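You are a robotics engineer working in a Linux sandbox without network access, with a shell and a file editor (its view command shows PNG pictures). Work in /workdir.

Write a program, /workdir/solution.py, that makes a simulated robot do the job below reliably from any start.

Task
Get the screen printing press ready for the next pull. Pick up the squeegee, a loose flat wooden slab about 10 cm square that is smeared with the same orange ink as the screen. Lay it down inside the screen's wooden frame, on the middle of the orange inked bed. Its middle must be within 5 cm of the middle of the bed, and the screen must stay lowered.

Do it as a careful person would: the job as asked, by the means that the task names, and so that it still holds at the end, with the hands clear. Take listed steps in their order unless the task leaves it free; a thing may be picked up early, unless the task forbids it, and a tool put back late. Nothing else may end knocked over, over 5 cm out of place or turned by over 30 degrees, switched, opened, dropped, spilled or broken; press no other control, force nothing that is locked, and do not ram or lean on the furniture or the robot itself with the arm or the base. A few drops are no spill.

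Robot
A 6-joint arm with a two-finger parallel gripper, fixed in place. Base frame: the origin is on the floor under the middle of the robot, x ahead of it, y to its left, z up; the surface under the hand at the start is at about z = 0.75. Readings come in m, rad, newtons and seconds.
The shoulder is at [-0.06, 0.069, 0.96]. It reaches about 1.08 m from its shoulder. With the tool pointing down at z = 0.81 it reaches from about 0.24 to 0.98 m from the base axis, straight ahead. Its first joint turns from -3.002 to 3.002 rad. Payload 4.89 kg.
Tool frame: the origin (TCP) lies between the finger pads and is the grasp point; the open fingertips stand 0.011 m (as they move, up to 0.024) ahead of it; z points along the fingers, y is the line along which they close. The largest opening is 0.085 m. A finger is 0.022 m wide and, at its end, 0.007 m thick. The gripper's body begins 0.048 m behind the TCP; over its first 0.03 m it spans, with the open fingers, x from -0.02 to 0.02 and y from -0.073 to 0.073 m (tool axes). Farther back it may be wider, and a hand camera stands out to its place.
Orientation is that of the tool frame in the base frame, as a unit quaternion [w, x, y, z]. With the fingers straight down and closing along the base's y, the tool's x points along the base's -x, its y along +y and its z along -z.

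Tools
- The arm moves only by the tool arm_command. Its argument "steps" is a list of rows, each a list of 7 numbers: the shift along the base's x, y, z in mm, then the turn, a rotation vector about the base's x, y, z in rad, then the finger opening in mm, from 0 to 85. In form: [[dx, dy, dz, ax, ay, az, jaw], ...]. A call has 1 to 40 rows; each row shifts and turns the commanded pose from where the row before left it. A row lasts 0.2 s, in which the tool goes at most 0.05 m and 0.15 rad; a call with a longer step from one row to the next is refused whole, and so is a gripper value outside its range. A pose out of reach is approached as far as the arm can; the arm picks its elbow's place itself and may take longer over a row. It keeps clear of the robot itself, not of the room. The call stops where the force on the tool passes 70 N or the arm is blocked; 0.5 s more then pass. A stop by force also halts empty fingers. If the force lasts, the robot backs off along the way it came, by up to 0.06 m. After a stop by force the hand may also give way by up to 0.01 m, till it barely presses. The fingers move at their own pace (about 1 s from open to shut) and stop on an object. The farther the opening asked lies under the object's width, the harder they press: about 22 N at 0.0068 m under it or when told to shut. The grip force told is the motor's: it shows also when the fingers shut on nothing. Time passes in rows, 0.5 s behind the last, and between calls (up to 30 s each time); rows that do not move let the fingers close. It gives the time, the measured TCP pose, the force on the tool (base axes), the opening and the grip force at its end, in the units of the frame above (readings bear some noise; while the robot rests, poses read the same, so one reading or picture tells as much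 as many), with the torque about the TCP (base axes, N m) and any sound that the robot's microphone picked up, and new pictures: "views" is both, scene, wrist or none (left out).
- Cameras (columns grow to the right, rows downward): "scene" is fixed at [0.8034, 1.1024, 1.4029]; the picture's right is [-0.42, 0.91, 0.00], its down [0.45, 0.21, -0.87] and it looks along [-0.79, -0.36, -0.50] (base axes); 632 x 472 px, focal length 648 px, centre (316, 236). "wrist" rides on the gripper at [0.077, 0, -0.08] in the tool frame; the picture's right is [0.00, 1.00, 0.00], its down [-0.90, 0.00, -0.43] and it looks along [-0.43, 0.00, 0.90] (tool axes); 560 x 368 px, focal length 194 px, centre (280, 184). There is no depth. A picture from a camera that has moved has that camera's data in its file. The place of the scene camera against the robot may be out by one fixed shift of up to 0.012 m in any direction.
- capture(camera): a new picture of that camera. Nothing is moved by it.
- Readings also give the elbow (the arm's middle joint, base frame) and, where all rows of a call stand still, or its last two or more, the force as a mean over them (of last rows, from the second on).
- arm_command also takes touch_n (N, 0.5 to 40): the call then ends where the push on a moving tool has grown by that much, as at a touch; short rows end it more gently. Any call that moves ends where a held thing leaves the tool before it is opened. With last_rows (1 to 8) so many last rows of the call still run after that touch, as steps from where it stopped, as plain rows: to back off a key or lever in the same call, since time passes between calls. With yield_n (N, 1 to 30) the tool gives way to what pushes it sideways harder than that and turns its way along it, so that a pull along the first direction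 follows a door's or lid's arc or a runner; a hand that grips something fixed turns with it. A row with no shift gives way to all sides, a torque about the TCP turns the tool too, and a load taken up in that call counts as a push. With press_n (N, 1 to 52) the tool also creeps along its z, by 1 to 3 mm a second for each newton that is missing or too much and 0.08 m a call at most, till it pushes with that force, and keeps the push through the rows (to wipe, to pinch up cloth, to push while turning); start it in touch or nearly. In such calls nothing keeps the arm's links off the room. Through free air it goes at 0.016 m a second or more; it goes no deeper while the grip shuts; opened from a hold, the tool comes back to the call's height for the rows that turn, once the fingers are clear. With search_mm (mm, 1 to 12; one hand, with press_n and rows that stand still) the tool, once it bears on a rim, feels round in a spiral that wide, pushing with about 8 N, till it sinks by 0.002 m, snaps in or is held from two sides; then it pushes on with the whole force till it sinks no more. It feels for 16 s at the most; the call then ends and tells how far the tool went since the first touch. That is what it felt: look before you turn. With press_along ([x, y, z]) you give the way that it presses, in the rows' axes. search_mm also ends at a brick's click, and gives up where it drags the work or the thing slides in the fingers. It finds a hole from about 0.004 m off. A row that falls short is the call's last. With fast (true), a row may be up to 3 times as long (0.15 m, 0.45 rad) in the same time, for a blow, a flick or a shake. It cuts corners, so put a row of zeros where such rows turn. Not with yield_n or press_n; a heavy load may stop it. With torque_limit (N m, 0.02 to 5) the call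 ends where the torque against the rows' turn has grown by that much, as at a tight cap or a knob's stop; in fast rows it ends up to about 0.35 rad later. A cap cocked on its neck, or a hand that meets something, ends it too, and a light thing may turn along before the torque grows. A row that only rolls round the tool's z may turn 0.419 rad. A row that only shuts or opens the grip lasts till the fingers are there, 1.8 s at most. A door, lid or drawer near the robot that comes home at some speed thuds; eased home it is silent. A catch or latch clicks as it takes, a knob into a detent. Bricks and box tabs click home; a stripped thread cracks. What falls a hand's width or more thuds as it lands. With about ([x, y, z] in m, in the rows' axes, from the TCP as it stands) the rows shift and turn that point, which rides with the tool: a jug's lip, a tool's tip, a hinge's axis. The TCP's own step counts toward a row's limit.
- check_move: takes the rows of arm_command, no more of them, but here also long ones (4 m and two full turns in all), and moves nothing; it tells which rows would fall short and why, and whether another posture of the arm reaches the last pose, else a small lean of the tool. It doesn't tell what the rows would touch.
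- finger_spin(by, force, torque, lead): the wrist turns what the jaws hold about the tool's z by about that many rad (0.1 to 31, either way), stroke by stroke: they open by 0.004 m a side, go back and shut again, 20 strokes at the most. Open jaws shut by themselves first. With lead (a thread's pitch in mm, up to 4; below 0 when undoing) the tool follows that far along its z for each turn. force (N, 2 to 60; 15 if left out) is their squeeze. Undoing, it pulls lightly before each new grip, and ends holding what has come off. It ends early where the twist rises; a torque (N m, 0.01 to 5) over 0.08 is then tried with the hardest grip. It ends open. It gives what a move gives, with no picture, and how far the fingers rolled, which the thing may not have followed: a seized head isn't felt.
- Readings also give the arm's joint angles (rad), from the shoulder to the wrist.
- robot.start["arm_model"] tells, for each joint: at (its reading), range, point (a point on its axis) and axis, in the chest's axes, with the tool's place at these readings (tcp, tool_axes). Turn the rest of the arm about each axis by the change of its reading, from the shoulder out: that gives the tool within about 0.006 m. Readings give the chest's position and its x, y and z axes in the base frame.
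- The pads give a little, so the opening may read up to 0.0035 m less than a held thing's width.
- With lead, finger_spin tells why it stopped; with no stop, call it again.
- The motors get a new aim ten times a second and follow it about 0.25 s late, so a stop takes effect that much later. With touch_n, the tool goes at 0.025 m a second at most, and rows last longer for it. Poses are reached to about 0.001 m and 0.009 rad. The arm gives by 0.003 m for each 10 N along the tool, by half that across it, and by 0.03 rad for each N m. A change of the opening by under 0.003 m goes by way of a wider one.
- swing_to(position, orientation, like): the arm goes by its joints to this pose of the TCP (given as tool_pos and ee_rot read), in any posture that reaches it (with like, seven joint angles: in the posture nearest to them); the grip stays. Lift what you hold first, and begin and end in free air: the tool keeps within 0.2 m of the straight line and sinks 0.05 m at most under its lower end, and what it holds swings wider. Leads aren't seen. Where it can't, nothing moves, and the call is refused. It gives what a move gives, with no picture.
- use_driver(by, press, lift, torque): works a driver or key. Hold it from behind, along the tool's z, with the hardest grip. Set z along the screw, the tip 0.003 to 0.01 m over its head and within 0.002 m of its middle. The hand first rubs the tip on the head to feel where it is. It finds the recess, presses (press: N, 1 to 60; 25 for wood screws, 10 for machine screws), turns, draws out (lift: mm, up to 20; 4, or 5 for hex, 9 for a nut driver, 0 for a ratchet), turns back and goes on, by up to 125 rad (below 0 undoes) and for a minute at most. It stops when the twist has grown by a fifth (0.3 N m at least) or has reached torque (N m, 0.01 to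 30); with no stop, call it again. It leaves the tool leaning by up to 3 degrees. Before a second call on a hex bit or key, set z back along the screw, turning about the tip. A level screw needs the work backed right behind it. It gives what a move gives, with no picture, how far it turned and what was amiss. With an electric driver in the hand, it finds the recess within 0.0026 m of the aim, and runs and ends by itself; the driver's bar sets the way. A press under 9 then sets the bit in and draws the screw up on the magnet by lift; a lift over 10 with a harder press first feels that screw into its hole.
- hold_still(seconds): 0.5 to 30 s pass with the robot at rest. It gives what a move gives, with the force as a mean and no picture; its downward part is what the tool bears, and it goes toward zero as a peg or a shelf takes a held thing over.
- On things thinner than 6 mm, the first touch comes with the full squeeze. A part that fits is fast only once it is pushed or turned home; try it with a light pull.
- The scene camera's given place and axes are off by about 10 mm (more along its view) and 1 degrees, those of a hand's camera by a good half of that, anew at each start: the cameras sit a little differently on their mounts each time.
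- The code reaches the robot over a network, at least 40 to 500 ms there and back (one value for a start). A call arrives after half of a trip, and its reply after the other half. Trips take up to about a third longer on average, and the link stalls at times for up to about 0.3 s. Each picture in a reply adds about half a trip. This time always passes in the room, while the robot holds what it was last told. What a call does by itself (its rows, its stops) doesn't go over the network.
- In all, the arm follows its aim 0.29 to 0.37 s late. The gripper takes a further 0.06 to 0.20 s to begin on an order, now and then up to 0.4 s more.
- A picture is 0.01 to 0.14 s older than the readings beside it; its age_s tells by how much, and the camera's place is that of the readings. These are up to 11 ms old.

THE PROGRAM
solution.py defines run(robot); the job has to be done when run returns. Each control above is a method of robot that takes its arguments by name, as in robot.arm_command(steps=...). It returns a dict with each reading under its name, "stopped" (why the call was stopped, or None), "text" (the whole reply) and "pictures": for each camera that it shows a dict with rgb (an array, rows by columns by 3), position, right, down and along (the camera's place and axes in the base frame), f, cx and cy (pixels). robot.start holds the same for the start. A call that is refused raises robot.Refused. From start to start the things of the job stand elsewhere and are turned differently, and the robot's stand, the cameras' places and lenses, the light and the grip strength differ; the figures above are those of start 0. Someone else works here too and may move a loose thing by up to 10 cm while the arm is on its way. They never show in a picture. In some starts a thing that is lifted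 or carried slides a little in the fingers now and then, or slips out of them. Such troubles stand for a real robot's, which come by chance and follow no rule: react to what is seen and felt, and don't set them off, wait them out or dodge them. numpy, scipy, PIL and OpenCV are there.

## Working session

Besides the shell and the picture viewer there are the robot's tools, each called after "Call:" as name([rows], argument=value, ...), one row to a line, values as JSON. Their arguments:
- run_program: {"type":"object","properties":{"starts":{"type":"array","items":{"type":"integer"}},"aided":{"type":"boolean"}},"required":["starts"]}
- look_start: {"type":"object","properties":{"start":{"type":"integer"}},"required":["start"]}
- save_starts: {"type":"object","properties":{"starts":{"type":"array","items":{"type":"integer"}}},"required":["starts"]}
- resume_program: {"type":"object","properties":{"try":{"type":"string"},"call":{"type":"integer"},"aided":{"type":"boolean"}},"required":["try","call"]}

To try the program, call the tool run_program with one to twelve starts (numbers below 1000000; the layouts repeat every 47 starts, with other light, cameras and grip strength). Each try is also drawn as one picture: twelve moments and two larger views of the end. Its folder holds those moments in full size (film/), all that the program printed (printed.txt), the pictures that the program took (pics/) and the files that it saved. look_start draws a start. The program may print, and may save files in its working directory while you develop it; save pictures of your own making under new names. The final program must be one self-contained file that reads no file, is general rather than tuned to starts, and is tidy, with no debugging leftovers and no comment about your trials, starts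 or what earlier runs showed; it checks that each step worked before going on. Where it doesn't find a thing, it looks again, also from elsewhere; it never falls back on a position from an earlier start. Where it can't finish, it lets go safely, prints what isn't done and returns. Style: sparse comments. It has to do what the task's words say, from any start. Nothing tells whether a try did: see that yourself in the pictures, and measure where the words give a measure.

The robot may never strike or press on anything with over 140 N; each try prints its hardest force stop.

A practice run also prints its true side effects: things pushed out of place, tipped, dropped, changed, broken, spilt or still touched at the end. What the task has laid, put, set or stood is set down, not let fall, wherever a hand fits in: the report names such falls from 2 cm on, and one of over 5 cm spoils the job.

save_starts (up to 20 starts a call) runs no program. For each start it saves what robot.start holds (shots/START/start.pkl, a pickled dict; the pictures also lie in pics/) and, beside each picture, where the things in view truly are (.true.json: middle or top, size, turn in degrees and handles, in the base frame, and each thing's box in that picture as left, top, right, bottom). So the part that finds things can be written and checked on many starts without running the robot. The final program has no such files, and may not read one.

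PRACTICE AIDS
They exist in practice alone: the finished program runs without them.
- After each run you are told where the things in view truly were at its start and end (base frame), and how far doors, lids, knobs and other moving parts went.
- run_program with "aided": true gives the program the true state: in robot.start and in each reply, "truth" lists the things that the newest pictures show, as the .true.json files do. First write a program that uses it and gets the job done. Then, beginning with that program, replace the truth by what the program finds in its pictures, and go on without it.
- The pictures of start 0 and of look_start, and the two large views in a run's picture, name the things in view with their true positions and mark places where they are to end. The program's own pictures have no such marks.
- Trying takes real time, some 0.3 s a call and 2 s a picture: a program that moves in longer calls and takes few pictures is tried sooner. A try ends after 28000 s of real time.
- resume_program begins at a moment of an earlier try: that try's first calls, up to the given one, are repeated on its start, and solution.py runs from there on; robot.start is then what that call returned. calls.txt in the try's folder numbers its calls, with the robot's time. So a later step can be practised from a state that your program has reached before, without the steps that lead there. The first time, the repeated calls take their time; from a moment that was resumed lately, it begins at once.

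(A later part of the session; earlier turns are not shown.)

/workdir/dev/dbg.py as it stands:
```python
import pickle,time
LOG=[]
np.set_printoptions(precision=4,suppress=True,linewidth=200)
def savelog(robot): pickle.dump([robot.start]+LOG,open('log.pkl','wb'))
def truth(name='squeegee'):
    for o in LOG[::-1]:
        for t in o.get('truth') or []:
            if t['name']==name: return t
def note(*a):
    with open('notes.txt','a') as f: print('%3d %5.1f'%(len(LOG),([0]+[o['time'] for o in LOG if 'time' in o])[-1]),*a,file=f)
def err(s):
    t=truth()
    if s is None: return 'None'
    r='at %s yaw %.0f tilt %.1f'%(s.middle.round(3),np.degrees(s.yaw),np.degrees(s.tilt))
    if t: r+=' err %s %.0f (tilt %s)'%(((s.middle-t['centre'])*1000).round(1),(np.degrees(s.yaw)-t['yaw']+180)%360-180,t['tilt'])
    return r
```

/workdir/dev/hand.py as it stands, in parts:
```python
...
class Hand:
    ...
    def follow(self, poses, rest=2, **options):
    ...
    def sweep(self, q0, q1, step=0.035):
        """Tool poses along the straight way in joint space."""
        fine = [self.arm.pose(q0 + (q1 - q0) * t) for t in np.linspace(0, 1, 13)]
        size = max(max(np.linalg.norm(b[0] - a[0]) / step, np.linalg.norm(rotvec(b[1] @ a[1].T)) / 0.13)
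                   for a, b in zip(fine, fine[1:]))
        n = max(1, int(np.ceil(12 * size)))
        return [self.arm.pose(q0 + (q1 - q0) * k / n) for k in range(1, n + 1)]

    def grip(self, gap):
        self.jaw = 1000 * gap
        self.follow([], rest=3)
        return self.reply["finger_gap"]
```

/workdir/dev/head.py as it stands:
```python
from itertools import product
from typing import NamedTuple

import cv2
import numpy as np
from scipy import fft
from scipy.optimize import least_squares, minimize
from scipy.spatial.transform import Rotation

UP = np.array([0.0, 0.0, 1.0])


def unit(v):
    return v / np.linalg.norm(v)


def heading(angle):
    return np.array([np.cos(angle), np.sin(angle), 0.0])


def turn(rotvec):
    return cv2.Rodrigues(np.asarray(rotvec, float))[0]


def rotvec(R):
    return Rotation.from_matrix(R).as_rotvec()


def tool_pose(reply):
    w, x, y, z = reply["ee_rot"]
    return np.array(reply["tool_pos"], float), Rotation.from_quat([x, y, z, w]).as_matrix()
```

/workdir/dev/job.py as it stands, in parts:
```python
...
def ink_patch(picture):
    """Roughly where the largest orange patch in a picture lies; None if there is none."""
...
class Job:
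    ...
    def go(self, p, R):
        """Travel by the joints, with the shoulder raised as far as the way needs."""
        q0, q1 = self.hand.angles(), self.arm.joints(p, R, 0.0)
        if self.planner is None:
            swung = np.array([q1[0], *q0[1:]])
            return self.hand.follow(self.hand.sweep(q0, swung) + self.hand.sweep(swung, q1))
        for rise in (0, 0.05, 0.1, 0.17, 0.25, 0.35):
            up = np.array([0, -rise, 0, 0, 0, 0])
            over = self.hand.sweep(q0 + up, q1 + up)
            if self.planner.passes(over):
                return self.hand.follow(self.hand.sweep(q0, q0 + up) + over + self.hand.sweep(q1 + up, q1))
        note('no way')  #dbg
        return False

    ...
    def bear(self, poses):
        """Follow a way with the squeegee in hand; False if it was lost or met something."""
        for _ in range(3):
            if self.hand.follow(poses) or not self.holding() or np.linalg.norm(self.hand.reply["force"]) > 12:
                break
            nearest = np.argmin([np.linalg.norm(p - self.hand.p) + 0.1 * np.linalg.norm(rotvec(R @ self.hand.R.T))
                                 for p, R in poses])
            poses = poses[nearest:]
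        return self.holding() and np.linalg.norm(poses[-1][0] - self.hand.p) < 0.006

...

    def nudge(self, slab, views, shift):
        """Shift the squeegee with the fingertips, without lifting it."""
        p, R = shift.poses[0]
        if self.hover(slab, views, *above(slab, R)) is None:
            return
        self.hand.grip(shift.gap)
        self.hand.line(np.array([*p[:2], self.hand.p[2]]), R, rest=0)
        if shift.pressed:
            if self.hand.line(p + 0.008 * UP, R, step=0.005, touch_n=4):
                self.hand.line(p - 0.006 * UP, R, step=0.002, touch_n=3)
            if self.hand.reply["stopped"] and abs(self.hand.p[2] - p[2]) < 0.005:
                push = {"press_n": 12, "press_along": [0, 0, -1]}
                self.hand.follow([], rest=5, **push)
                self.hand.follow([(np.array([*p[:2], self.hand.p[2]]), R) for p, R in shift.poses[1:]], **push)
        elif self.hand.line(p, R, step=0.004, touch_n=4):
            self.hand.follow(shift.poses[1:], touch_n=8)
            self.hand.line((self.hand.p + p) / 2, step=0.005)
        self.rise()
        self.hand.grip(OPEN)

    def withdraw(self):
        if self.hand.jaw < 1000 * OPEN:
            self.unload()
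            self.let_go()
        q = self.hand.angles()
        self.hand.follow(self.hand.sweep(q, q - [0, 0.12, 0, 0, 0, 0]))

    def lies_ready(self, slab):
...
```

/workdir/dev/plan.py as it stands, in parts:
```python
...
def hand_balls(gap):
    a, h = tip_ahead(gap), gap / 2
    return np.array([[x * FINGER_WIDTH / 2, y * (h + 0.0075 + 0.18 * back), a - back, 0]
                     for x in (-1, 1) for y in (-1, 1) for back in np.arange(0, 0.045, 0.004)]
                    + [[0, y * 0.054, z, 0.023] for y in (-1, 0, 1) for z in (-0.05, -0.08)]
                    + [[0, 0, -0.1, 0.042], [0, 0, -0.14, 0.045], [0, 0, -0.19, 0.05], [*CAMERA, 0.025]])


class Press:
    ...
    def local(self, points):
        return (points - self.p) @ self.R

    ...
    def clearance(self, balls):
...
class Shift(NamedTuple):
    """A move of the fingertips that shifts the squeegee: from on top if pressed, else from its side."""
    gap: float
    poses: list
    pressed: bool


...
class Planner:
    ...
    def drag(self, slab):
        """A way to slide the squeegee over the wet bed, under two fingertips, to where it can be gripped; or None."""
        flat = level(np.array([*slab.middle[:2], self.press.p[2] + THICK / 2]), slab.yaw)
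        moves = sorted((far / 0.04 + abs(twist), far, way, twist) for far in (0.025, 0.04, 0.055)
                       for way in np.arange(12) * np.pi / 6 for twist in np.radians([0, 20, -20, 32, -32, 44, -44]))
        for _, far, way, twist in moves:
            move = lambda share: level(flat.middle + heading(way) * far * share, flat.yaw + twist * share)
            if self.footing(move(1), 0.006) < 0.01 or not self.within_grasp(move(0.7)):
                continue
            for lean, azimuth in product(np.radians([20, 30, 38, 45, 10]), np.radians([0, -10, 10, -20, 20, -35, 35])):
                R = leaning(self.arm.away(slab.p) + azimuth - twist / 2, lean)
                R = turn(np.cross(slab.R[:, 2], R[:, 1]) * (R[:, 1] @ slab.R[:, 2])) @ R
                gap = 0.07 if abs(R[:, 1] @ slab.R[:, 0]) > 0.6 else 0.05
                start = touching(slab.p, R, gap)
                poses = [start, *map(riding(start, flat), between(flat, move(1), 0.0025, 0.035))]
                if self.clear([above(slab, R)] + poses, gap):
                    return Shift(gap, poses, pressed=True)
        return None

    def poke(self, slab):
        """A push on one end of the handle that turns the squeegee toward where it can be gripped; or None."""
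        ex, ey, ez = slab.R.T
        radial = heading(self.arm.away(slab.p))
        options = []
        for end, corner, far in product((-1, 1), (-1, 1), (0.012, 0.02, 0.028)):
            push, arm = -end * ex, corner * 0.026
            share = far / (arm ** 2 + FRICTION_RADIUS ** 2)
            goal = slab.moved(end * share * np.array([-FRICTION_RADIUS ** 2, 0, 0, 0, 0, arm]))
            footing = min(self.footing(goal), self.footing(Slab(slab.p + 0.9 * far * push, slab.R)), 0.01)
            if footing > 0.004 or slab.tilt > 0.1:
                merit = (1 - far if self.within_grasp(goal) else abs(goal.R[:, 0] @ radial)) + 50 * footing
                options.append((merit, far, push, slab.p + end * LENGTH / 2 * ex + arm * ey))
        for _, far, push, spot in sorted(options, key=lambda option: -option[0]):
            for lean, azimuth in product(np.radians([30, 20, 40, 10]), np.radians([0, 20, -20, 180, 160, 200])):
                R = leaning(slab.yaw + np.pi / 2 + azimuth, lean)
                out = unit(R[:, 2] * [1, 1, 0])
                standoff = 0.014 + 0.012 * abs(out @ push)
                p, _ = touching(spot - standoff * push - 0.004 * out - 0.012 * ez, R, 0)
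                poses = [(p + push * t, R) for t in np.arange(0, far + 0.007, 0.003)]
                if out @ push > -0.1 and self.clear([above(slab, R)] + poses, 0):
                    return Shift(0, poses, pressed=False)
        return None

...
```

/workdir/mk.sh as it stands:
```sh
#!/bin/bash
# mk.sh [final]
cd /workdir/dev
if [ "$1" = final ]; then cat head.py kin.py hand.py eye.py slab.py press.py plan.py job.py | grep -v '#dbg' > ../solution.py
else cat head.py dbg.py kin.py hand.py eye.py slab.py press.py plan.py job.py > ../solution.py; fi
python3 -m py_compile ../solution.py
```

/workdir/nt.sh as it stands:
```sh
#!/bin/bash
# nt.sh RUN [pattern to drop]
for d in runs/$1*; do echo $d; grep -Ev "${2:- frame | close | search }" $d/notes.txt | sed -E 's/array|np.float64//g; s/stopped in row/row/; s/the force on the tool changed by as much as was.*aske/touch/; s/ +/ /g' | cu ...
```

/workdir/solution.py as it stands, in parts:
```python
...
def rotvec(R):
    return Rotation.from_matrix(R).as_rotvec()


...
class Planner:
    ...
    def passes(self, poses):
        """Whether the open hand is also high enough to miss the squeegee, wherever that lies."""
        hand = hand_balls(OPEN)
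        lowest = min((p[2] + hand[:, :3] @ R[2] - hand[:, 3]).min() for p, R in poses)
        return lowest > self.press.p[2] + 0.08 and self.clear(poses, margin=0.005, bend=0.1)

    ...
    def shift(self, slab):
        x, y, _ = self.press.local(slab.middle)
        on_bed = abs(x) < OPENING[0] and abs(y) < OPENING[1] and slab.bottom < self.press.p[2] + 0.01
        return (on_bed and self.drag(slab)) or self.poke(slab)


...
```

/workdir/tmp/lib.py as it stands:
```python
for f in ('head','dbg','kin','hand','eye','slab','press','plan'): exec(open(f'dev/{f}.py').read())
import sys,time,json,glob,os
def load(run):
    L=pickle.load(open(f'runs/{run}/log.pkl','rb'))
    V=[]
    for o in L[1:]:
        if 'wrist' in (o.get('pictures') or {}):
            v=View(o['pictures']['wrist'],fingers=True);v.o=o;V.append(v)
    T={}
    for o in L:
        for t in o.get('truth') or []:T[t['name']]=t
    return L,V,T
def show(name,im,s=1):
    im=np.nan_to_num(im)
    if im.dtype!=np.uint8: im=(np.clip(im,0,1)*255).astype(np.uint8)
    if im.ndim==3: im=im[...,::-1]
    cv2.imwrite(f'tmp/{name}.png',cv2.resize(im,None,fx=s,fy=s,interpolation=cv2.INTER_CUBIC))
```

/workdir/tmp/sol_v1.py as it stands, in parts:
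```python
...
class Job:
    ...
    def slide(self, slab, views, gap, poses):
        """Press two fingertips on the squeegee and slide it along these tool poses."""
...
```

```bash
cd /workdir && python3 - <<'E'
import pickle,numpy as np,sys
sys.path.insert(0,'tmp')
exec(open('tmp/lib.py').read())
exec(open('dev/job.py').read())
for run in ('017_start59','017_start61'):
    L=pickle.load(open(f'/workdir/runs/{run}/log.pkl','rb'))
    print(run, ink_patch(L[0]['pictures']['scene']))
    for i in range(0,15):
        o=L[i]
        print(i,o.get('time'),o.get('tool_pos'),o.get('force'),list(o.get('pictures') or {}),(o.get('stopped') or '')[:60], ink_patch(o['pictures']['scene']) if 'scene' in (o.get('pictures') or {}) else '')
    show(run,L[0]['pictures']['scene']['rgb'])
E
grep -c 'no way' runs/017*/notes.txt
```

```text
017_start59 [0.1128 1.0233 0.834 ]
0 0.0 [0.2276, 0.3728, 1.0413] [0.3, 0.4, -0.3] ['scene', 'wrist']  [0.1128 1.0233 0.834 ]
1 2.4 [-0.013, 0.4015, 1.0416] [0.0, -0.1, 0.1] []  
2 3.5 [-0.0125, 0.4016, 1.0416] [0.1, 0.6, -0.1] []  
3 4.6 [-0.0126, 0.4016, 1.0416] [0.3, -0.5, 0.1] []  
4 9.6 [0.1518, 0.8193, 1.0329] [0.2, -0.2, -0.6] []  
5 None None None ['wrist']  
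6 13.8 [0.2204, 0.8497, 1.0163] [-0.2, 0.8, 0.0] []  
7 None None None ['wrist']  
8 17.8 [0.1349, 0.7927, 1.0168] [-0.4, 0.5, -0.4] []  
9 None None None ['wrist']  
10 None None None ['scene']  [0.1126 1.0231 0.834 ]
11 27.4 [0.0007, 0.7798, 1.0099] [-0.3, 0.5, -0.9] []  
12 30.6 [0.0304, 0.7743, 1.0135] [-0.6, -0.5, 0.0] []  
13 None None None ['wrist']  
14 34.1 [-0.0174, 0.8729, 1.0171] [0.1, -0.5, -0.7] []  
017_start61 [0.1676 1.0284 0.834 ]
0 0.0 [0.2592, 0.3581, 1.0777] [0.3, 0.4, -0.6] ['scene', 'wrist']  [0.1676 1.0284 0.834 ]
1 2.7 [0.0018, 0.4061, 1.0779] [0.2, -0.1, -0.3] []  
2 3.9 [0.002, 0.4061, 1.0779] [0.3, -0.4, 0.2] []  
3 5.1 [0.002, 0.4061, 1.0779] [0.5, 0.4, -0.3] []  
4 10.0 [0.1941, 0.8119, 1.0328] [-0.7, 0.0, 0.0] []  
5 None None None ['wrist']  
6 14.4 [0.2663, 0.8506, 1.0174] [1.0, 0.5, 0.2] []  
7 None None None ['wrist']  
8 18.5 [0.1776, 0.7956, 1.0159] [-0.1, 0.7, 0.6] []  
9 None None None ['wrist']  
10 None None None ['scene']  [0.1681 1.027  0.834 ]
11 28.3 [0.0435, 0.7913, 1.0082] [0.5, -0.4, -0.3] []  
12 31.7 [0.0716, 0.7842, 1.0142] [0.2, 0.9, 1.2] []  
13 None None None ['wrist']  
14 35.4 [0.0305, 0.8835, 1.0154] [0.4, 0.4, 1.0] []  
runs/017_start110/notes.txt:0
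runs/017_start112/notes.txt:0
runs/017_start114/notes.txt:0
runs/017_start51/notes.txt:0
runs/017_start58/notes.txt:0
runs/017_start59/notes.txt:0
runs/017_start61/notes.txt:0
runs/017_start63/notes.txt:0
runs/017_start65/notes.txt:0
runs/017_start67/notes.txt:0
runs/017_start70/notes.txt:0
runs/017_start98/notes.txt:0
```

```bash
cd /workdir && python3 - <<'E'
import pickle,numpy as np,sys
for run in ('017_start59','017_start61'):
    L=pickle.load(open(f'/workdir/runs/{run}/log.pkl','rb'))
    for i in range(0,5):
        o=L[i]
        print(i,o['joint angles'],o['text'][:330].replace('\n',' | ') if i in (1,2) else '')
E
head -5 runs/017_start59/calls.txt | cut -c1-600
```

```text
0 [0.815, -0.225, 0.0, 2.032, 1.805, 1.571, 0.815] 
1 [1.417, -0.23, 0.0, 2.033, 1.806, 1.573, 0.819] time: 2.4 | tool_pos: [-0.013, 0.4015, 1.0416] | ee_rot: [0.001, -0.295, 0.956, 0.001] | force: [0.0, -0.1, 0.1] | ft_torque: [-0.01, 0.02, 0.02] | finger_gap: 0.0853 | grasp_force: 0.1 | joint angles: [1.417, -0.23, 0.0, 2.033, 1.806, 1.573, 0.819] | elbow: [0.036, -0.0946, 1.3744] | out of reach, approached as far as the arm can: row 8 (row 8: 
2 [1.415, -0.23, 0.0, 2.033, 1.806, 1.571, 0.817] time: 3.5 | tool_pos: [-0.0125, 0.4016, 1.0416] | ee_rot: [0.0, -0.294, 0.956, 0.002] | force: [0.1, 0.6, -0.1] | ft_torque: [0.0, 0.02, 0.01] | finger_gap: 0.0853 | grasp_force: 0.1 | joint angles: [1.415, -0.23, 0.0, 2.033, 1.806, 1.571, 0.817] | elbow: [0.038, -0.0953, 1.3767] | out of reach, approached as far as the arm can: row 1 (row 1: the
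3 [1.415, -0.23, 0.0, 2.033, 1.806, 1.571, 0.817] 
4 [1.267, 0.967, 0.0, 0.396, 1.264, 1.473, 0.789] 
0 [0.73, -0.241, 0.0, 1.946, 1.707, 1.571, 0.73] 
1 [1.382, -0.237, 0.0, 1.944, 1.705, 1.573, 0.733] time: 2.7 | tool_pos: [0.0018, 0.4061, 1.0779] | ee_rot: [0.0, -0.319, 0.948, -0.001] | force: [0.2, -0.1, -0.3] | ft_torque: [0.0, 0.01, 0.01] | finger_gap: 0.085 | grasp_force: 0.2 | joint angles: [1.382, -0.237, 0.0, 1.944, 1.705, 1.573, 0.733] | elbow: [0.0335, -0.0975, 1.3729] | out of reach, approached as far as the arm can: row 9 (row 9: t
2 [1.381, -0.237, 0.0, 1.944, 1.705, 1.573, 0.731] time: 3.9 | tool_pos: [0.002, 0.4061, 1.0779] | ee_rot: [0.0, -0.319, 0.948, -0.001] | force: [0.3, -0.4, 0.2] | ft_torque: [0.02, 0.0, 0.0] | finger_gap: 0.085 | grasp_force: 0.0 | joint angles: [1.381, -0.237, 0.0, 1.944, 1.705, 1.573, 0.731] | elbow: [0.0335, -0.0975, 1.3729] | out of reach, approached as far as the arm can: row 1 (row 1: the 
3 [1.381, -0.237, 0.0, 1.944, 1.703, 1.573, 0.731] 
4 [1.213, 0.951, 0.0, 0.426, 1.283, 1.471, 0.789] 
1 2.4 s arm_command
2 3.5 s arm_command
3 4.6 s arm_command
4 9.6 s arm_command
5 9.8 s capture
```

```bash
cd /workdir && python3 - <<'E'
import pickle,numpy as np,sys,glob
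L=pickle.load(open(f'/workdir/runs/017_start59/log.pkl','rb'))
t=L[1]['text']; print(t[t.index('out of reach'):][:700])
# all out-of-reach events in recent runs
for f in sorted(glob.glob('/workdir/runs/01[5-7]*/log.pkl')):
    L=pickle.load(open(f,'rb'))
    ev=[(i,o['text'][o['text'].index('out of reach')+44:][:110]) for i,o in enumerate(L) if 'out of reach' in o.get('text','')]
    if ev: print(f[14:-8],ev[:2],len(ev))
print(np.round([pickle.load(open(f,'rb'))['joint angles'] for f in sorted(glob.glob('/workdir/shots/*/start.pkl'))],2)[:,[0,1,3,4]].tolist())
E
```

```text
out of reach, approached as far as the arm can: row 8 (row 8: the arm would meet the robot's body; short by 0.01 m and 0.017 rad)
joints allow a turn about the tool's z of: [2.094, -3.84]
chest position: [-0.0001, 0.0, 0.9599]
chest axes: [[1.0, 0.0001, 0.0], [-0.0001, 1.0, 0.0], [0.0, 0.0, 1.0]]
015_start1 [(1, "an: row 11 (row 11: the arm would meet the robot's body; short by 0.009 m and 0.017 rad)\njoints allow a turn a"), (2, "an: row 1 (row 1: the arm would meet the robot's body; short by 0.029 m and 0.07 rad)\njoints allow a turn abou")] 2
017_start59 [(1, "an: row 8 (row 8: the arm would meet the robot's body; short by 0.01 m and 0.017 rad)\njoints allow a turn abou"), (2, "an: row 1 (row 1: the arm would meet the robot's body; short by 0.031 m and 0.07 rad)\njoints allow a turn abou")] 3
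017_start61 [(1, "an: row 9 (row 9: the arm would meet the robot's body; short by 0.034 m and 0.087 rad)\njoints allow a turn abo"), (2, "an: row 1 (row 1: the arm would meet the robot's body; short by 0.027 m and 0.07 rad)\njoints allow a turn abou")] 3
[[1.05, 0.0, 1.51, 1.51], [0.62, -0.21, 1.69, 1.48], [1.72, 0.0, 1.66, 1.66], [0.68, -0.15, 1.96, 1.81], [0.44, -0.18, 1.99, 1.81], [1.33, -0.13, 1.78, 1.65], [0.48, 0.19, 1.57, 1.76], [2.01, 0.22, 1.37, 1.6], [0.82, 0.04, 1.78, 1.82], [0.87, -0.11, 1.83, 1.72], [1.88, -0.01, 1.61, 1.6], [1.13, -0.01, 1.77, 1.76], [1.9, 0.07, 1.44, 1.52], [0.84, -0.2, 1.82, 1.62], [-0.69, -0.23, 1.96, 1.72], [1.94, 0.07, 1.65, 1.72], [2.02, 0.18, 1.57, 1.74], [0.82, -0.05, 1.77, 1.72], [0.97, -0.11, 1.74, 1.63], [1.56, 0.15, 1.46, 1.61], [1.43, 0.33, 1.42, 1.74], [1.27, 0.17, 1.44, 1.61], [1.71, 0.09, 1.58, 1.68], [0.71, 0.22, 1.45, 1.67], [0.52, 0.03, 1.76, 1.79], [1.13, -0.13, 1.67, 1.54], [0.56, 0.12, 1.52, 1.64], [1.06, -0.13, 1.75, 1.62], [0.6, -0.19, 1.84, 1.66], [0.77, 0.12, 1.51, 1.63]]
```

```bash
cd /workdir && cp solution.py tmp/sol_v3.py && python3 - <<'E'
import re
def sub(f,a,b):
    s=open(f).read(); assert s.count(a)==1,(f,a,s.count(a)); open(f,'w').write(s.replace(a,b))
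sub('dev/hand.py','''    def grip(self, gap):
''','''    def travel(self, *postures):
        return self.follow([pose for q0, q1 in zip(postures, postures[1:]) for pose in self.sweep(q0, q1)])

    def remaining(self, poses):
        """What is left of a way on which the tool has stopped."""
        return poses[np.argmin([np.linalg.norm(p - self.p) + 0.1 * np.linalg.norm(rotvec(R @ self.R.T))
                                for p, R in poses]):]

    def grip(self, gap):
''')
sub('dev/job.py','''            swung = np.array([q1[0], *q0[1:]])
            return self.hand.follow(self.hand.sweep(q0, swung) + self.hand.sweep(swung, q1))
''','''            # A shoulder that leans back would swing the elbow into the robot's body.
            upright = q0 + np.array([0, 1, -1, 0, 0, 0]) * max(-q0[1], 0)
            return self.hand.travel(q0, upright, np.array([q1[0], *upright[1:]]), q1)
''')
sub('dev/job.py','''            over = self.hand.sweep(q0 + up, q1 + up)
            if self.planner.passes(over):
                return self.hand.follow(self.hand.sweep(q0, q0 + up) + over + self.hand.sweep(q1 + up, q1))
''','''            if self.planner.passes(self.hand.sweep(q0 + up, q1 + up)):
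                return self.hand.travel(q0, q0 + up, q1 + up, q1)
''')
sub('dev/job.py','''            nearest = np.argmin([np.linalg.norm(p - self.hand.p) + 0.1 * np.linalg.norm(rotvec(R @ self.hand.R.T))
                                 for p, R in poses])
            poses = poses[nearest:]
''','''            poses = self.hand.remaining(poses)
''')
sub('dev/job.py','''            if self.hand.reply["stopped"] and abs(self.hand.p[2] - p[2]) < 0.005:
                push = {"press_n": 12, "press_along": [0, 0, -1]}
                self.hand.follow([], rest=5, **push)
                self.hand.follow([(np.array([*p[:2], self.hand.p[2]]), R) for p, R in shift.poses[1:]], **push)
''','''            if self.hand.reply["stopped"]:
                self.slide(shift.poses)
''')
sub('dev/job.py','''    def nudge(self, slab, views, shift):
''','''    def slide(self, poses):
        """Press on the squeegee and draw it along; take hold anew where the fingertips lose it."""
        push = {"press_n": 12, "press_along": [0, 0, -1]}
        for _ in range(4):
            if abs(self.hand.p[2] - poses[0][0][2]) > 0.005:
                break
            self.hand.follow([], rest=5, **push)
            self.hand.follow([(np.array([*p[:2], self.hand.p[2]]), R) for p, R in self.hand.remaining(poses)], **push)
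            if "left the tool" not in (self.hand.reply["stopped"] or ""):
                break

    def nudge(self, slab, views, shift):
''')
sub('dev/job.py','''        self.hand.follow(self.hand.sweep(q, q - [0, 0.12, 0, 0, 0, 0]))
''','''        self.hand.travel(q, q - [0, 0.12, 0, 0, 0, 0])
''')
E
./mk.sh
```

```text
(no output)
```

Call:
run_program(starts=[59,61,63,98,145,157])

```text
start 59: the program ran to its end; ended at 154 s after 46 calls; force stops 0; side effects: none; picture: runs/018_start59/film.png
truly, at the start (base frame, m): squeegee middle [0.115, 0.916, 0.86], turned 120.0 degrees; inked screen bed top [0.093, 1.006, 0.834], turned 0.0 degrees; rubber band middle [0.481, 0.409, 0.751], turned 0.0 degrees; cord offcut middle [0.482, 0.461, 0.752]; jar lid middle [0.526, 0.514, 0.813], turned 0.0 degrees; pigment jar middle [0.526, 0.514, 0.784], turned 0.0 degrees; power lead middle [0.48, 0.569, 0.755]; rubber band middle [0.55, 0.439, 0.755], turned 0.0 degrees; rubber band middle [0.549, 0.438, 0.751], turned 0.0 degrees; rubber band middle [0.555, 0.43, 0.754], turned 0.0 degrees; lead connector middle [0.339, 0.688, 0.755], turned -175.0 degrees
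truly, at the end (base frame, m): squeegee middle [0.093, 1.007, 0.843], turned 98.0 degrees; inked screen bed top [0.093, 1.006, 0.834], turned 0.0 degrees; printing screen middle [0.095, 1.01, 0.85], turned to -0.0 degrees (shut 0.0, open 68.0); plastic sleeve middle [0.047, 0.803, 0.83]; plastic sleeve middle [0.074, 0.749, 0.84]; plastic sleeve middle [0.074, 0.748, 0.84]; sleeve block middle [0.075, 0.75, 0.837], turned 2.0 degrees; sleeve block middle [0.074, 0.749, 0.832], turned 2.0 degrees; sleeve block middle [0.118, 0.818, 0.753], turned 90.0 degrees; sleeve block middle [0.072, 0.817, 0.753], turned 91.0 degrees; sleeve block middle [0.026, 0.818, 0.753], turned 88.0 degrees; knotted cover bag middle [0.328, 1.098, 0.897]; tin lid middle [-0.138, 1.128, 0.944], turned 12.0 degrees; ink cup middle [0.323, 1.094, 0.854], turned 0.0 degrees; plastic sleeve middle [0.313, 0.838, 0.759]; plastic sleeve middle [0.319, 0.845, 0.759]
truly, parts that move: printing screen turns from 0 (shut) to 68 (open) degrees: -0 at the start, -0 to -0 on the way, -0 at the end
The squeegee lies on the middle of the bed.

start 61: the program ran to its end; ended at 226 s after 68 calls; force stops 0; side effects: none; picture: runs/018_start61/film.png
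truly, at the start (base frame, m): squeegee middle [0.373, 0.823, 0.772], turned 174.0 degrees; inked screen bed top [0.143, 1.006, 0.834], turned 0.0 degrees; rubber band middle [0.531, 0.409, 0.751], turned 0.0 degrees; cord offcut middle [0.532, 0.461, 0.752]; jar lid middle [0.576, 0.514, 0.813], turned 0.0 degrees
truly, at the end (base frame, m): squeegee middle [0.144, 1.005, 0.843], turned -114.0 degrees; inked screen bed top [0.143, 1.006, 0.834], turned 0.0 degrees; printing screen middle [0.145, 1.01, 0.85], turned to -0.0 degrees (shut 0.0, open 68.0); plastic sleeve middle [0.097, 0.803, 0.83]; plastic sleeve middle [0.124, 0.749, 0.84]; plastic sleeve middle [0.124, 0.748, 0.84]; sleeve block middle [0.125, 0.75, 0.837], turned 2.0 degrees; sleeve block middle [0.124, 0.749, 0.832], turned 2.0 degrees; knotted cover bag middle [0.378, 1.098, 0.897]; ink cup middle [0.373, 1.094, 0.854], turned 0.0 degrees; sleeve block middle [0.168, 0.818, 0.753], turned 90.0 degrees; sleeve block middle [0.122, 0.817, 0.753], turned 91.0 degrees; sleeve block middle [0.076, 0.818, 0.753], turned 88.0 degrees; sleeve block middle [0.37, 0.856, 0.754], turned -96.0 degrees; plastic sleeve middle [0.374, 0.84, 0.759]; plastic sleeve middle [0.38, 0.847, 0.759]
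truly, parts that move: printing screen turns from 0 (shut) to 68 (open) degrees: -0 at the start, -0 to -0 on the way, -0 at the end
The squeegee lies on the middle of the bed.

start 63: the program ran to its end; ended at 306 s after 88 calls; force stops 1, the hardest at 70 N; side effects: none; picture: runs/018_start63/film.png
truly, at the start (base frame, m): squeegee middle [0.13, 0.971, 0.857], turned -22.0 degrees; inked screen bed top [0.143, 1.056, 0.834], turned 0.0 degrees; foam offcut middle [-0.144, 0.635, 0.752]; flowered cloth middle [-0.212, 0.643, 0.753]; plastic sleeve middle [0.124, 0.798, 0.84]; plastic sleeve middle [0.124, 0.799, 0.84]; sleeve block middle [0.125, 0.8, 0.837], turned 2.0 degrees; sleeve block middle [0.124, 0.799, 0.832], turned 2.0 degrees
truly, at the end (base frame, m): squeegee middle [0.143, 1.055, 0.843], turned -84.0 degrees; inked screen bed top [0.143, 1.056, 0.834], turned 0.0 degrees; printing screen middle [0.145, 1.06, 0.85], turned to -0.0 degrees (shut 0.0, open 68.0); plastic sleeve middle [0.097, 0.853, 0.83]; plastic sleeve middle [0.124, 0.799, 0.84]; plastic sleeve middle [0.124, 0.798, 0.84]; sleeve block middle [0.125, 0.8, 0.837], turned 2.0 degrees; sleeve block middle [0.124, 0.799, 0.832], turned 2.0 degrees; sleeve block middle [0.122, 0.867, 0.753], turned 91.0 degrees; sleeve block middle [0.168, 0.868, 0.753], turned 90.0 degrees; sleeve block middle [0.076, 0.868, 0.753], turned 88.0 degrees; tin lid middle [-0.088, 1.178, 0.944], turned 12.0 degrees; knotted cover bag middle [0.378, 1.148, 0.897]; ink cup middle [0.373, 1.144, 0.854], turned 0.0 degrees; plastic sleeve middle [0.363, 0.888, 0.759]; ink tin middle [-0.088, 1.178, 0.87], turned 12.0 degrees
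truly, parts that move: printing screen turns from 0 (shut) to 68 (open) degrees: -0 at the start, -0 to -0 on the way, -0 at the end
The squeegee lies on the middle of the bed.

start 98: the program ran to its end; ended at 220 s after 68 calls; force stops 0; side effects: none; picture: runs/018_start98/film.png
truly, at the start (base frame, m): squeegee middle [0.232, 0.979, 0.843], turned -21.0 degrees; inked screen bed top [0.193, 1.056, 0.834], turned 0.0 degrees; foam offcut middle [-0.094, 0.635, 0.752]; flowered cloth middle [-0.162, 0.643, 0.753]; plastic sleeve middle [0.174, 0.798, 0.84]; plastic sleeve middle [0.174, 0.799, 0.84]; sleeve block middle [0.175, 0.8, 0.837], turned 2.0 degrees; sleeve block middle [0.174, 0.799, 0.832], turned 2.0 degrees; cloth scrap middle [-0.258, 0.526, 0.751]; plastic sleeve middle [0.147, 0.853, 0.83]
truly, at the end (base frame, m): squeegee middle [0.193, 1.054, 0.843], turned -84.0 degrees; inked screen bed top [0.193, 1.056, 0.834], turned 0.0 degrees; printing screen middle [0.195, 1.06, 0.85], turned to -0.0 degrees (shut 0.0, open 68.0); plastic sleeve middle [0.147, 0.853, 0.83]; plastic sleeve middle [0.174, 0.799, 0.84]; plastic sleeve middle [0.174, 0.798, 0.84]; sleeve block middle [0.175, 0.8, 0.837], turned 2.0 degrees; sleeve block middle [0.174, 0.799, 0.832], turned 2.0 degrees; sleeve block middle [0.172, 0.867, 0.753], turned 91.0 degrees; sleeve block middle [0.218, 0.868, 0.753], turned 90.0 degrees; sleeve block middle [0.126, 0.868, 0.753], turned 88.0 degrees; tin lid middle [-0.038, 1.178, 0.944], turned 12.0 degrees; knotted cover bag middle [0.428, 1.148, 0.897]; ink tin middle [-0.038, 1.178, 0.87], turned 12.0 degrees; ink cup middle [0.423, 1.144, 0.854], turned 0.0 degrees; plastic sleeve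 middle [0.413, 0.888, 0.759]
truly, parts that move: printing screen turns from 0 (shut) to 68 (open) degrees: -0 at the start, -0 to -0 on the way, -0 at the end
The squeegee lies on the middle of the bed.

start 145: the program ran to its end; ended at 222 s after 67 calls; force stops 0; side effects: none; picture: runs/018_start145/film.png
truly, at the start (base frame, m): squeegee middle [0.232, 0.979, 0.843], turned -21.0 degrees; inked screen bed top [0.193, 1.056, 0.834], turned 0.0 degrees; cloth scrap middle [-0.258, 0.526, 0.751]; flowered cloth middle [-0.162, 0.643, 0.753]; foam offcut middle [-0.094, 0.635, 0.752]
truly, at the end (base frame, m): squeegee middle [0.194, 1.053, 0.843], turned -86.0 degrees; inked screen bed top [0.193, 1.056, 0.834], turned 0.0 degrees; printing screen middle [0.195, 1.06, 0.85], turned to -0.0 degrees (shut 0.0, open 68.0); plastic sleeve middle [0.147, 0.853, 0.83]; plastic sleeve middle [0.174, 0.799, 0.84]; plastic sleeve middle [0.174, 0.798, 0.84]; sleeve block middle [0.175, 0.8, 0.837], turned 2.0 degrees; sleeve block middle [0.174, 0.799, 0.832], turned 2.0 degrees; sleeve block middle [0.172, 0.867, 0.753], turned 91.0 degrees; sleeve block middle [0.218, 0.868, 0.753], turned 90.0 degrees; sleeve block middle [0.126, 0.868, 0.753], turned 88.0 degrees; tin lid middle [-0.038, 1.178, 0.944], turned 12.0 degrees; knotted cover bag middle [0.428, 1.148, 0.897]; ink cup middle [0.423, 1.144, 0.854], turned 0.0 degrees; ink tin middle [-0.038, 1.178, 0.87], turned 12.0 degrees; plastic sleeve middle [0.413, 0.888, 0.759]
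truly, parts that move: printing screen turns from 0 (shut) to 68 (open) degrees: -0 at the start, -0 to -0 on the way, -0 at the end
The squeegee lies on the middle of the bed.

start 157: the program ran to its end; ended at 282 s after 87 calls; force stops 0; side effects: none; picture: runs/018_start157/film.png
truly, at the start (base frame, m): squeegee middle [0.13, 0.971, 0.857], turned -22.0 degrees; inked screen bed top [0.143, 1.056, 0.834], turned 0.0 degrees
truly, at the end (base frame, m): squeegee middle [0.143, 1.055, 0.843], turned -80.0 degrees; inked screen bed top [0.143, 1.056, 0.834], turned 0.0 degrees; printing screen middle [0.145, 1.06, 0.85], turned to -0.0 degrees (shut 0.0, open 68.0); plastic sleeve middle [0.097, 0.853, 0.83]; plastic sleeve middle [0.124, 0.799, 0.84]; plastic sleeve middle [0.124, 0.798, 0.84]; sleeve block middle [0.125, 0.8, 0.837], turned 2.0 degrees; sleeve block middle [0.124, 0.799, 0.832], turned 2.0 degrees; sleeve block middle [0.122, 0.867, 0.753], turned 91.0 degrees; sleeve block middle [0.168, 0.868, 0.753], turned 90.0 degrees; sleeve block middle [0.076, 0.868, 0.753], turned 88.0 degrees; tin lid middle [-0.088, 1.178, 0.944], turned 12.0 degrees; knotted cover bag middle [0.378, 1.148, 0.897]; ink cup middle [0.373, 1.144, 0.854], turned 0.0 degrees; plastic sleeve middle [0.363, 0.888, 0.759]; ink tin middle [-0.088, 1.178, 0.87], turned 12.0 degrees
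truly, parts that move: printing screen turns from 0 (shut) to 68 (open) degrees: -0 at the start, -0 to -0 on the way, -0 at the end
The squeegee lies on the middle of the bed.
```

```bash
cd /workdir && for s in 63 61; do ./nt.sh 018_start$s ' frame | close | search ' | cut -c1-190; done; python3 - <<'E'
import pickle,numpy as np
L=pickle.load(open(f'/workdir/runs/018_start63/log.pkl','rb'))
for i,o in enumerate(L):
    if 'time' in o and (20<i<33 or 43<i<56):
        print(i,o.get('time'),o.get('tool_pos'),o.get('force'),o.get('finger_gap'),o.get('grasp_force'),(o.get('stopped') or '')[:70])
E
```

```text
runs/018_start63
 21 79.7 located at [0.13 0.97 0.858] yaw -22 tilt 21.3
 21 79.7 plan None
 21 79.7 shift (0.07, ([0.0123, 0.0213, 0. ]), ([ 0., -0., -20.]))
 24 93.8 hover at [0.13 0.97 0.857] yaw -23 tilt 21.2 ['0.97', '0.98', '0.94'] True
 28 103.5 stop row 9: touch [0.0002 0.0013 0.005 ] [-0.1, 0.4, -0.4]
 30 107.6 stop row 7: the force on the tool passed its limit at 70 N (the [-0.0081 -0.0147 -0.0068] [-0.3, 0.3, 0.3]
 41 148.9 located at [0.13 0.972 0.844] yaw -22 tilt 1.3
 41 148.9 plan None
 41 148.9 shift (0.07, ([0.0108, 0.0229, 0. ]), ([ -0., 0., -20.]))
 44 162.9 hover at [0.13 0.972 0.844] yaw -23 tilt 0.8 ['0.97', '0.94', '0.95'] True
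 48 172.4 stop row 7: touch [-0.0005 -0.0003 0.0063] [0.5, 0.6, -0.1]
 50 175.9 stop row 4: the held thing left the tool; the commanded pose is [-0.0093 -0.0215 0.0005] [-0.7, -0.9, 1.4]
 53 183.0 stop row 3: the held thing left the tool; the commanded pose is [-0.0004 0.0003 -0.0323] [0.1, 0.0, -0.4]
 64 224.9 located at [0.137 0.988 0.844] yaw -36 tilt 1.2
 64 224.9 plan (([180., 45., 0., 0.]), 0, ([0. , 0. , 0.054]))
 67 237.9 hover at [0.137 0.988 0.844] yaw -36 tilt 1.0 ['0.98', '0.94', '0.95'] True
 69 244.9 down [ 0.4319 -0.1595 0.2402] [-0.0002 -0.006 -0.0037] [-0.5, 0.5, 0.0]
 70 246.9 grip 0.0761 24.8 [0.4, 0.3, 1.4]
 72 249.3 in hand at [0.137 0.987 0.887] yaw -37 tilt 4.2 0.91 slid [-0.6 -0.6 -1.1] [ 2.8 -3.4 -0.1] 0.0761
 74 254.0 in hand at [0.143 1.055 0.89 ] yaw -84 tilt 3.8 0.91 slid [-0.2 -0.4 -0.6] [ 3.6 -0.2 -0. ] 0.0761
 76 260.2 stop row 8: touch [-0.0008 -0.0002 0.0059] [0.5, 0.8, 1.2]
 76 260.2 set down 0.0 [-0.7562 -0.1978 1.9093] [0.5, 0.8, 1.2] 0.0761
 87 302.1 located at [0.143 1.054 0.843] yaw -84 tilt 0.3
runs/018_start61
 22 73.3 located at [0.373 0.823 0.77 ] yaw 173 tilt 2.1
 22 73.3 plan (([180., 25., 0., 0.]), 0, ([ 0. , -0.02 , 0.054]))
 24 82.0 hover at [0.373 0.823 0.77 ] yaw 173 tilt 1.3 ['0.96', '0.97', '0.93'] True
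 26 88.6 down [-0.3341 0.0445 0.3769] [ 0.0024 0.0047 -0.0045] [-0.3, -0.6, -0.4]
 27 90.7 grip 0.0765 37.5 [0.1, -0.3, -0.2]
 29 94.5 in hand at [0.385 0.824 0.888] yaw 174 tilt 9.4 0.87 slid [ 0.8 -0.5 2.4] [-5.3 7.7 0.7] 0.0765
 31 100.6 in hand at [0.142 0.985 0.89 ] yaw -115 tilt 6.7 0.90 slid [1.1 0.1 0. ] [-4.6 4.8 0.6] 0.0765
 33 107.2 stop row 11: the force on the tool changed by as much as was ask [-0.0001 -0.0005 0.003 ] [0.1, 0.0, 0.2]
 33 107.2 set down 0.016 [-0.136 -0.4761 -1.0158] [0.1, 0.0, 0.2] 0.0765
 44 147.9 located at [0.142 0.97 0.842] yaw -115 tilt 0.7
 44 147.9 plan (([180., 30., 0., 0.]), 0, ([0. , 0. , 0.054]))
 47 161.5 hover at [0.142 0.97 0.841] yaw -115 tilt 0.5 ['0.97', '0.90', '0.93'] True
 49 168.0 down [-0.0867 0.5611 0.1983] [ 0.0047 -0.0012 0.0021] [-0.1, 0.0, -0.2]
 50 170.1 grip 0.0759 36.8 [0.0, -0.1, 2.6]
 52 172.4 in hand at [0.142 0.971 0.885] yaw -114 tilt 0.2 0.88 slid [-0.5 0.2 0. ] [-0.2 0.5 0.4] 0.0759
 54 175.2 in hand at [0.143 1.005 0.887] yaw -114 tilt 0.7 0.88 slid [-0.7 -0.1 0.4] [-0.1 0.4 0.4] 0.0759
 56 181.4 stop row 10: the force on the tool changed by as much as was ask [ 0.0001 -0.0003 0.0036] [0.1, 0.2, 0.6]
 56 181.4 set down 0.0 [ 0.1019 -0.282 -0.4283] [0.1, 0.2, 0.6] 0.0759
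 67 222.5 located at [0.144 1.005 0.842] yaw -115 tilt 0.5
22 91.0 [0.1267, 0.9643, 0.9764] [0.1, -0.3, 0.1] 0.0851 0.0 
23 93.8 [0.1291, 0.9712, 0.9273] [0.0, -0.2, 1.0] 0.0851 0.1 
25 96.8 [0.1291, 0.9712, 0.9274] [-0.2, 0.6, -0.1] 0.0705 0.1 
26 98.1 [0.1303, 0.9699, 0.9274] [0.1, -0.7, -0.2] 0.0705 0.1 
27 101.0 [0.13, 0.97, 0.8965] [0.1, 0.0, -0.4] 0.0705 0.1 
28 103.5 [0.131, 0.9709, 0.887] [-0.1, 0.4, -0.4] 0.0705 0.3 stopped in row 9: the force on the tool changed by as much as was aske
29 105.5 [0.1315, 0.971, 0.8865] [0.2, 1.4, 11.5] 0.0719 3.1 
30 107.6 [0.1351, 0.9763, 0.8797] [-0.3, 0.3, 0.3] 0.0703 0.1 stopped in row 7: the force on the tool passed its limit at 70 N (the 
31 109.7 [0.1347, 0.9764, 0.9141] [0.0, -0.7, 0.3] 0.0703 0.0 
32 111.6 [0.1347, 0.9764, 0.9142] [-0.1, 0.5, -0.1] 0.0852 0.0 
45 166.0 [0.1262, 0.9689, 0.9139] [-1.0, 0.1, -0.3] 0.0707 0.0 
46 167.2 [0.127, 0.9669, 0.9138] [0.9, 0.4, -0.7] 0.0707 0.2 
47 170.0 [0.1268, 0.9661, 0.8793] [-0.3, -0.2, 0.0] 0.0707 0.0 
48 172.4 [0.1265, 0.9662, 0.8728] [0.5, 0.6, -0.1] 0.0707 0.1 stopped in row 7: the force on the tool changed by as much as was aske
49 174.4 [0.1279, 0.9668, 0.8713] [0.8, 1.7, 10.9] 0.0714 2.4 
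50 175.9 [0.1285, 0.9679, 0.8718] [-0.7, -0.9, 1.4] 0.0709 0.1 stopped in row 4: the held thing left the tool; the commanded pose is 
51 177.9 [0.1289, 0.9682, 0.8713] [-0.8, 2.1, 12.1] 0.0719 2.9 
52 181.7 [0.1379, 0.9886, 0.8706] [0.9, -3.7, 11.1] 0.0723 3.6 
53 183.0 [0.1375, 0.9889, 0.8733] [0.1, 0.0, -0.4] 0.0703 0.1 stopped in row 3: the held thing left the tool; the commanded pose is 
54 185.1 [0.1376, 0.988, 0.9058] [-0.1, 1.4, 0.7] 0.0703 0.0 
55 187.1 [0.1376, 0.988, 0.9058] [-0.3, -0.8, -0.6] 0.0852 0.2 
```

```bash
cd /workdir && cat > tmp/t20.py <<'E'
exec(open('tmp/lib.py').read())
for run,idx in (('018_start63',(28,29,30)),('017_start63',(28,29,30)),('017_start110',(28,29,30)),('018_start157',(28,29,30))):
    L=pickle.load(open(f'runs/{run}/log.pkl','rb'))
    press=Press(np.array([.143,1.0545,.834]),0.)
    for i in idx:
        p,R=tool_pose(L[i]); h=hand_balls(.07); B=np.column_stack([p+h[:,:3]@R.T,h[:,3]])
        c=[press.clearance(b[None]) for b in B]; k=int(np.argmin(c))
        print(run,i,p,'clear %.4f'%min(c),h[k],press.local(B[k,:3]),(L[i]['stopped'] or '')[:50])
    t=L[30]['text']; 
    if run=='018_start63': print(t[t.index('stopped'):][:600]); print(R)
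E
python3 tmp/t20.py; ls runs/018_start63/film | head -20
```

```text
018_start63 28 [0.131  0.9709 0.887 ] clear 0.0249 [-0.011   0.0425  0.0165  0.    ] [ 0.0233 -0.0706  0.0249] stopped in row 9: the force on the tool changed by
018_start63 29 [0.1315 0.971  0.8865] clear 0.0244 [-0.011   0.0425  0.0165  0.    ] [ 0.0237 -0.0703  0.0244] 
018_start63 30 [0.1351 0.9763 0.8797] clear 0.0177 [-0.011   0.0425  0.0165  0.    ] [ 0.0288 -0.0696  0.0177] stopped in row 7: the force on the tool passed its
stopped in row 7: the force on the tool passed its limit at 70 N (the readings are from after the stop); the commanded pose is now the measured one
[[-0.1404  0.9433 -0.3009]
 [ 0.869   0.263   0.4191]
 [ 0.4745 -0.2027 -0.8566]]
017_start63 28 [0.1303 0.9698 0.8875] clear 0.0254 [-0.011   0.0425  0.0165  0.    ] [ 0.0226 -0.0719  0.0254] stopped in row 8: the force on the tool changed by
017_start63 29 [0.1306 0.97   0.887 ] clear 0.0249 [-0.011   0.0425  0.0165  0.    ] [ 0.0228 -0.0715  0.0249] 
017_start63 30 [0.1334 0.9741 0.8794] clear 0.0174 [-0.011   0.0425  0.0165  0.    ] [ 0.0266 -0.0701  0.0174] stopped in row 5: the held thing left the tool; th
017_start110 28 [0.1315 0.9711 0.887 ] clear 0.0246 [-0.011   0.0425  0.0165  0.    ] [ 0.0235 -0.0704  0.0246] stopped in row 7: the force on the tool changed by
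017_start110 29 [0.1316 0.9711 0.8865] clear 0.0242 [-0.011   0.0425  0.0165  0.    ] [ 0.0236 -0.0702  0.0242] 
017_start110 30 [0.1332 0.9763 0.8794] clear 0.0175 [-0.011   0.0425  0.0165  0.    ] [ 0.0268 -0.0691  0.0175] stopped in row 5: the held thing left the tool; th
018_start157 28 [0.1307 0.9705 0.8961] clear 0.0339 [-0.011   0.0425  0.0165  0.    ] [ 0.023  -0.0712  0.0339] 
018_start157 29 [0.1308 0.9704 0.8871] clear 0.0250 [-0.011   0.0425  0.0165  0.    ] [ 0.0232 -0.0714  0.025 ] stopped in row 8: the force on the tool changed by
018_start157 30 [0.131  0.9707 0.8866] clear 0.0245 [-0.011   0.0425  0.0165  0.    ] [ 0.0233 -0.0709  0.0245] 
00_0s.png
01_18s.png
02_45s.png
03_77s.png
04_97s.png
05_121s.png
06_146s.png
07_182s.png
08_210s.png
09_236s.png
10_287s.png
11_306s.png
```

```bash
cd /workdir && python3 - <<'E'
def sub(f,a,b):
    s=open(f).read(); assert s.count(a)==1,(f,a,s.count(a)); open(f,'w').write(s.replace(a,b))
sub('dev/plan.py','''    """A move of the fingertips that shifts the squeegee: from on top if pressed, else from its side."""
    gap: float
    poses: list
    pressed: bool
''','''    """A move of the fingertips that shifts the squeegee: from on top if they press, else from its side."""
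    gap: float
    poses: list
    press: float
''')
sub('dev/plan.py','return Shift(gap, poses, pressed=True)','return Shift(gap, poses, press=12 if slab.tilt < 0.1 else 5)')
sub('dev/plan.py','return Shift(0, poses, pressed=False)','return Shift(0, poses, press=0)')
sub('dev/job.py','def slide(self, poses):','def slide(self, poses, press):')
sub('dev/job.py','push = {"press_n": 12,','push = {"press_n": press,')
sub('dev/job.py','if shift.pressed:','if shift.press:')
sub('dev/job.py','self.slide(shift.poses)','self.slide(shift.poses, shift.press)')
E
./mk.sh
```

```text
(no output)
```

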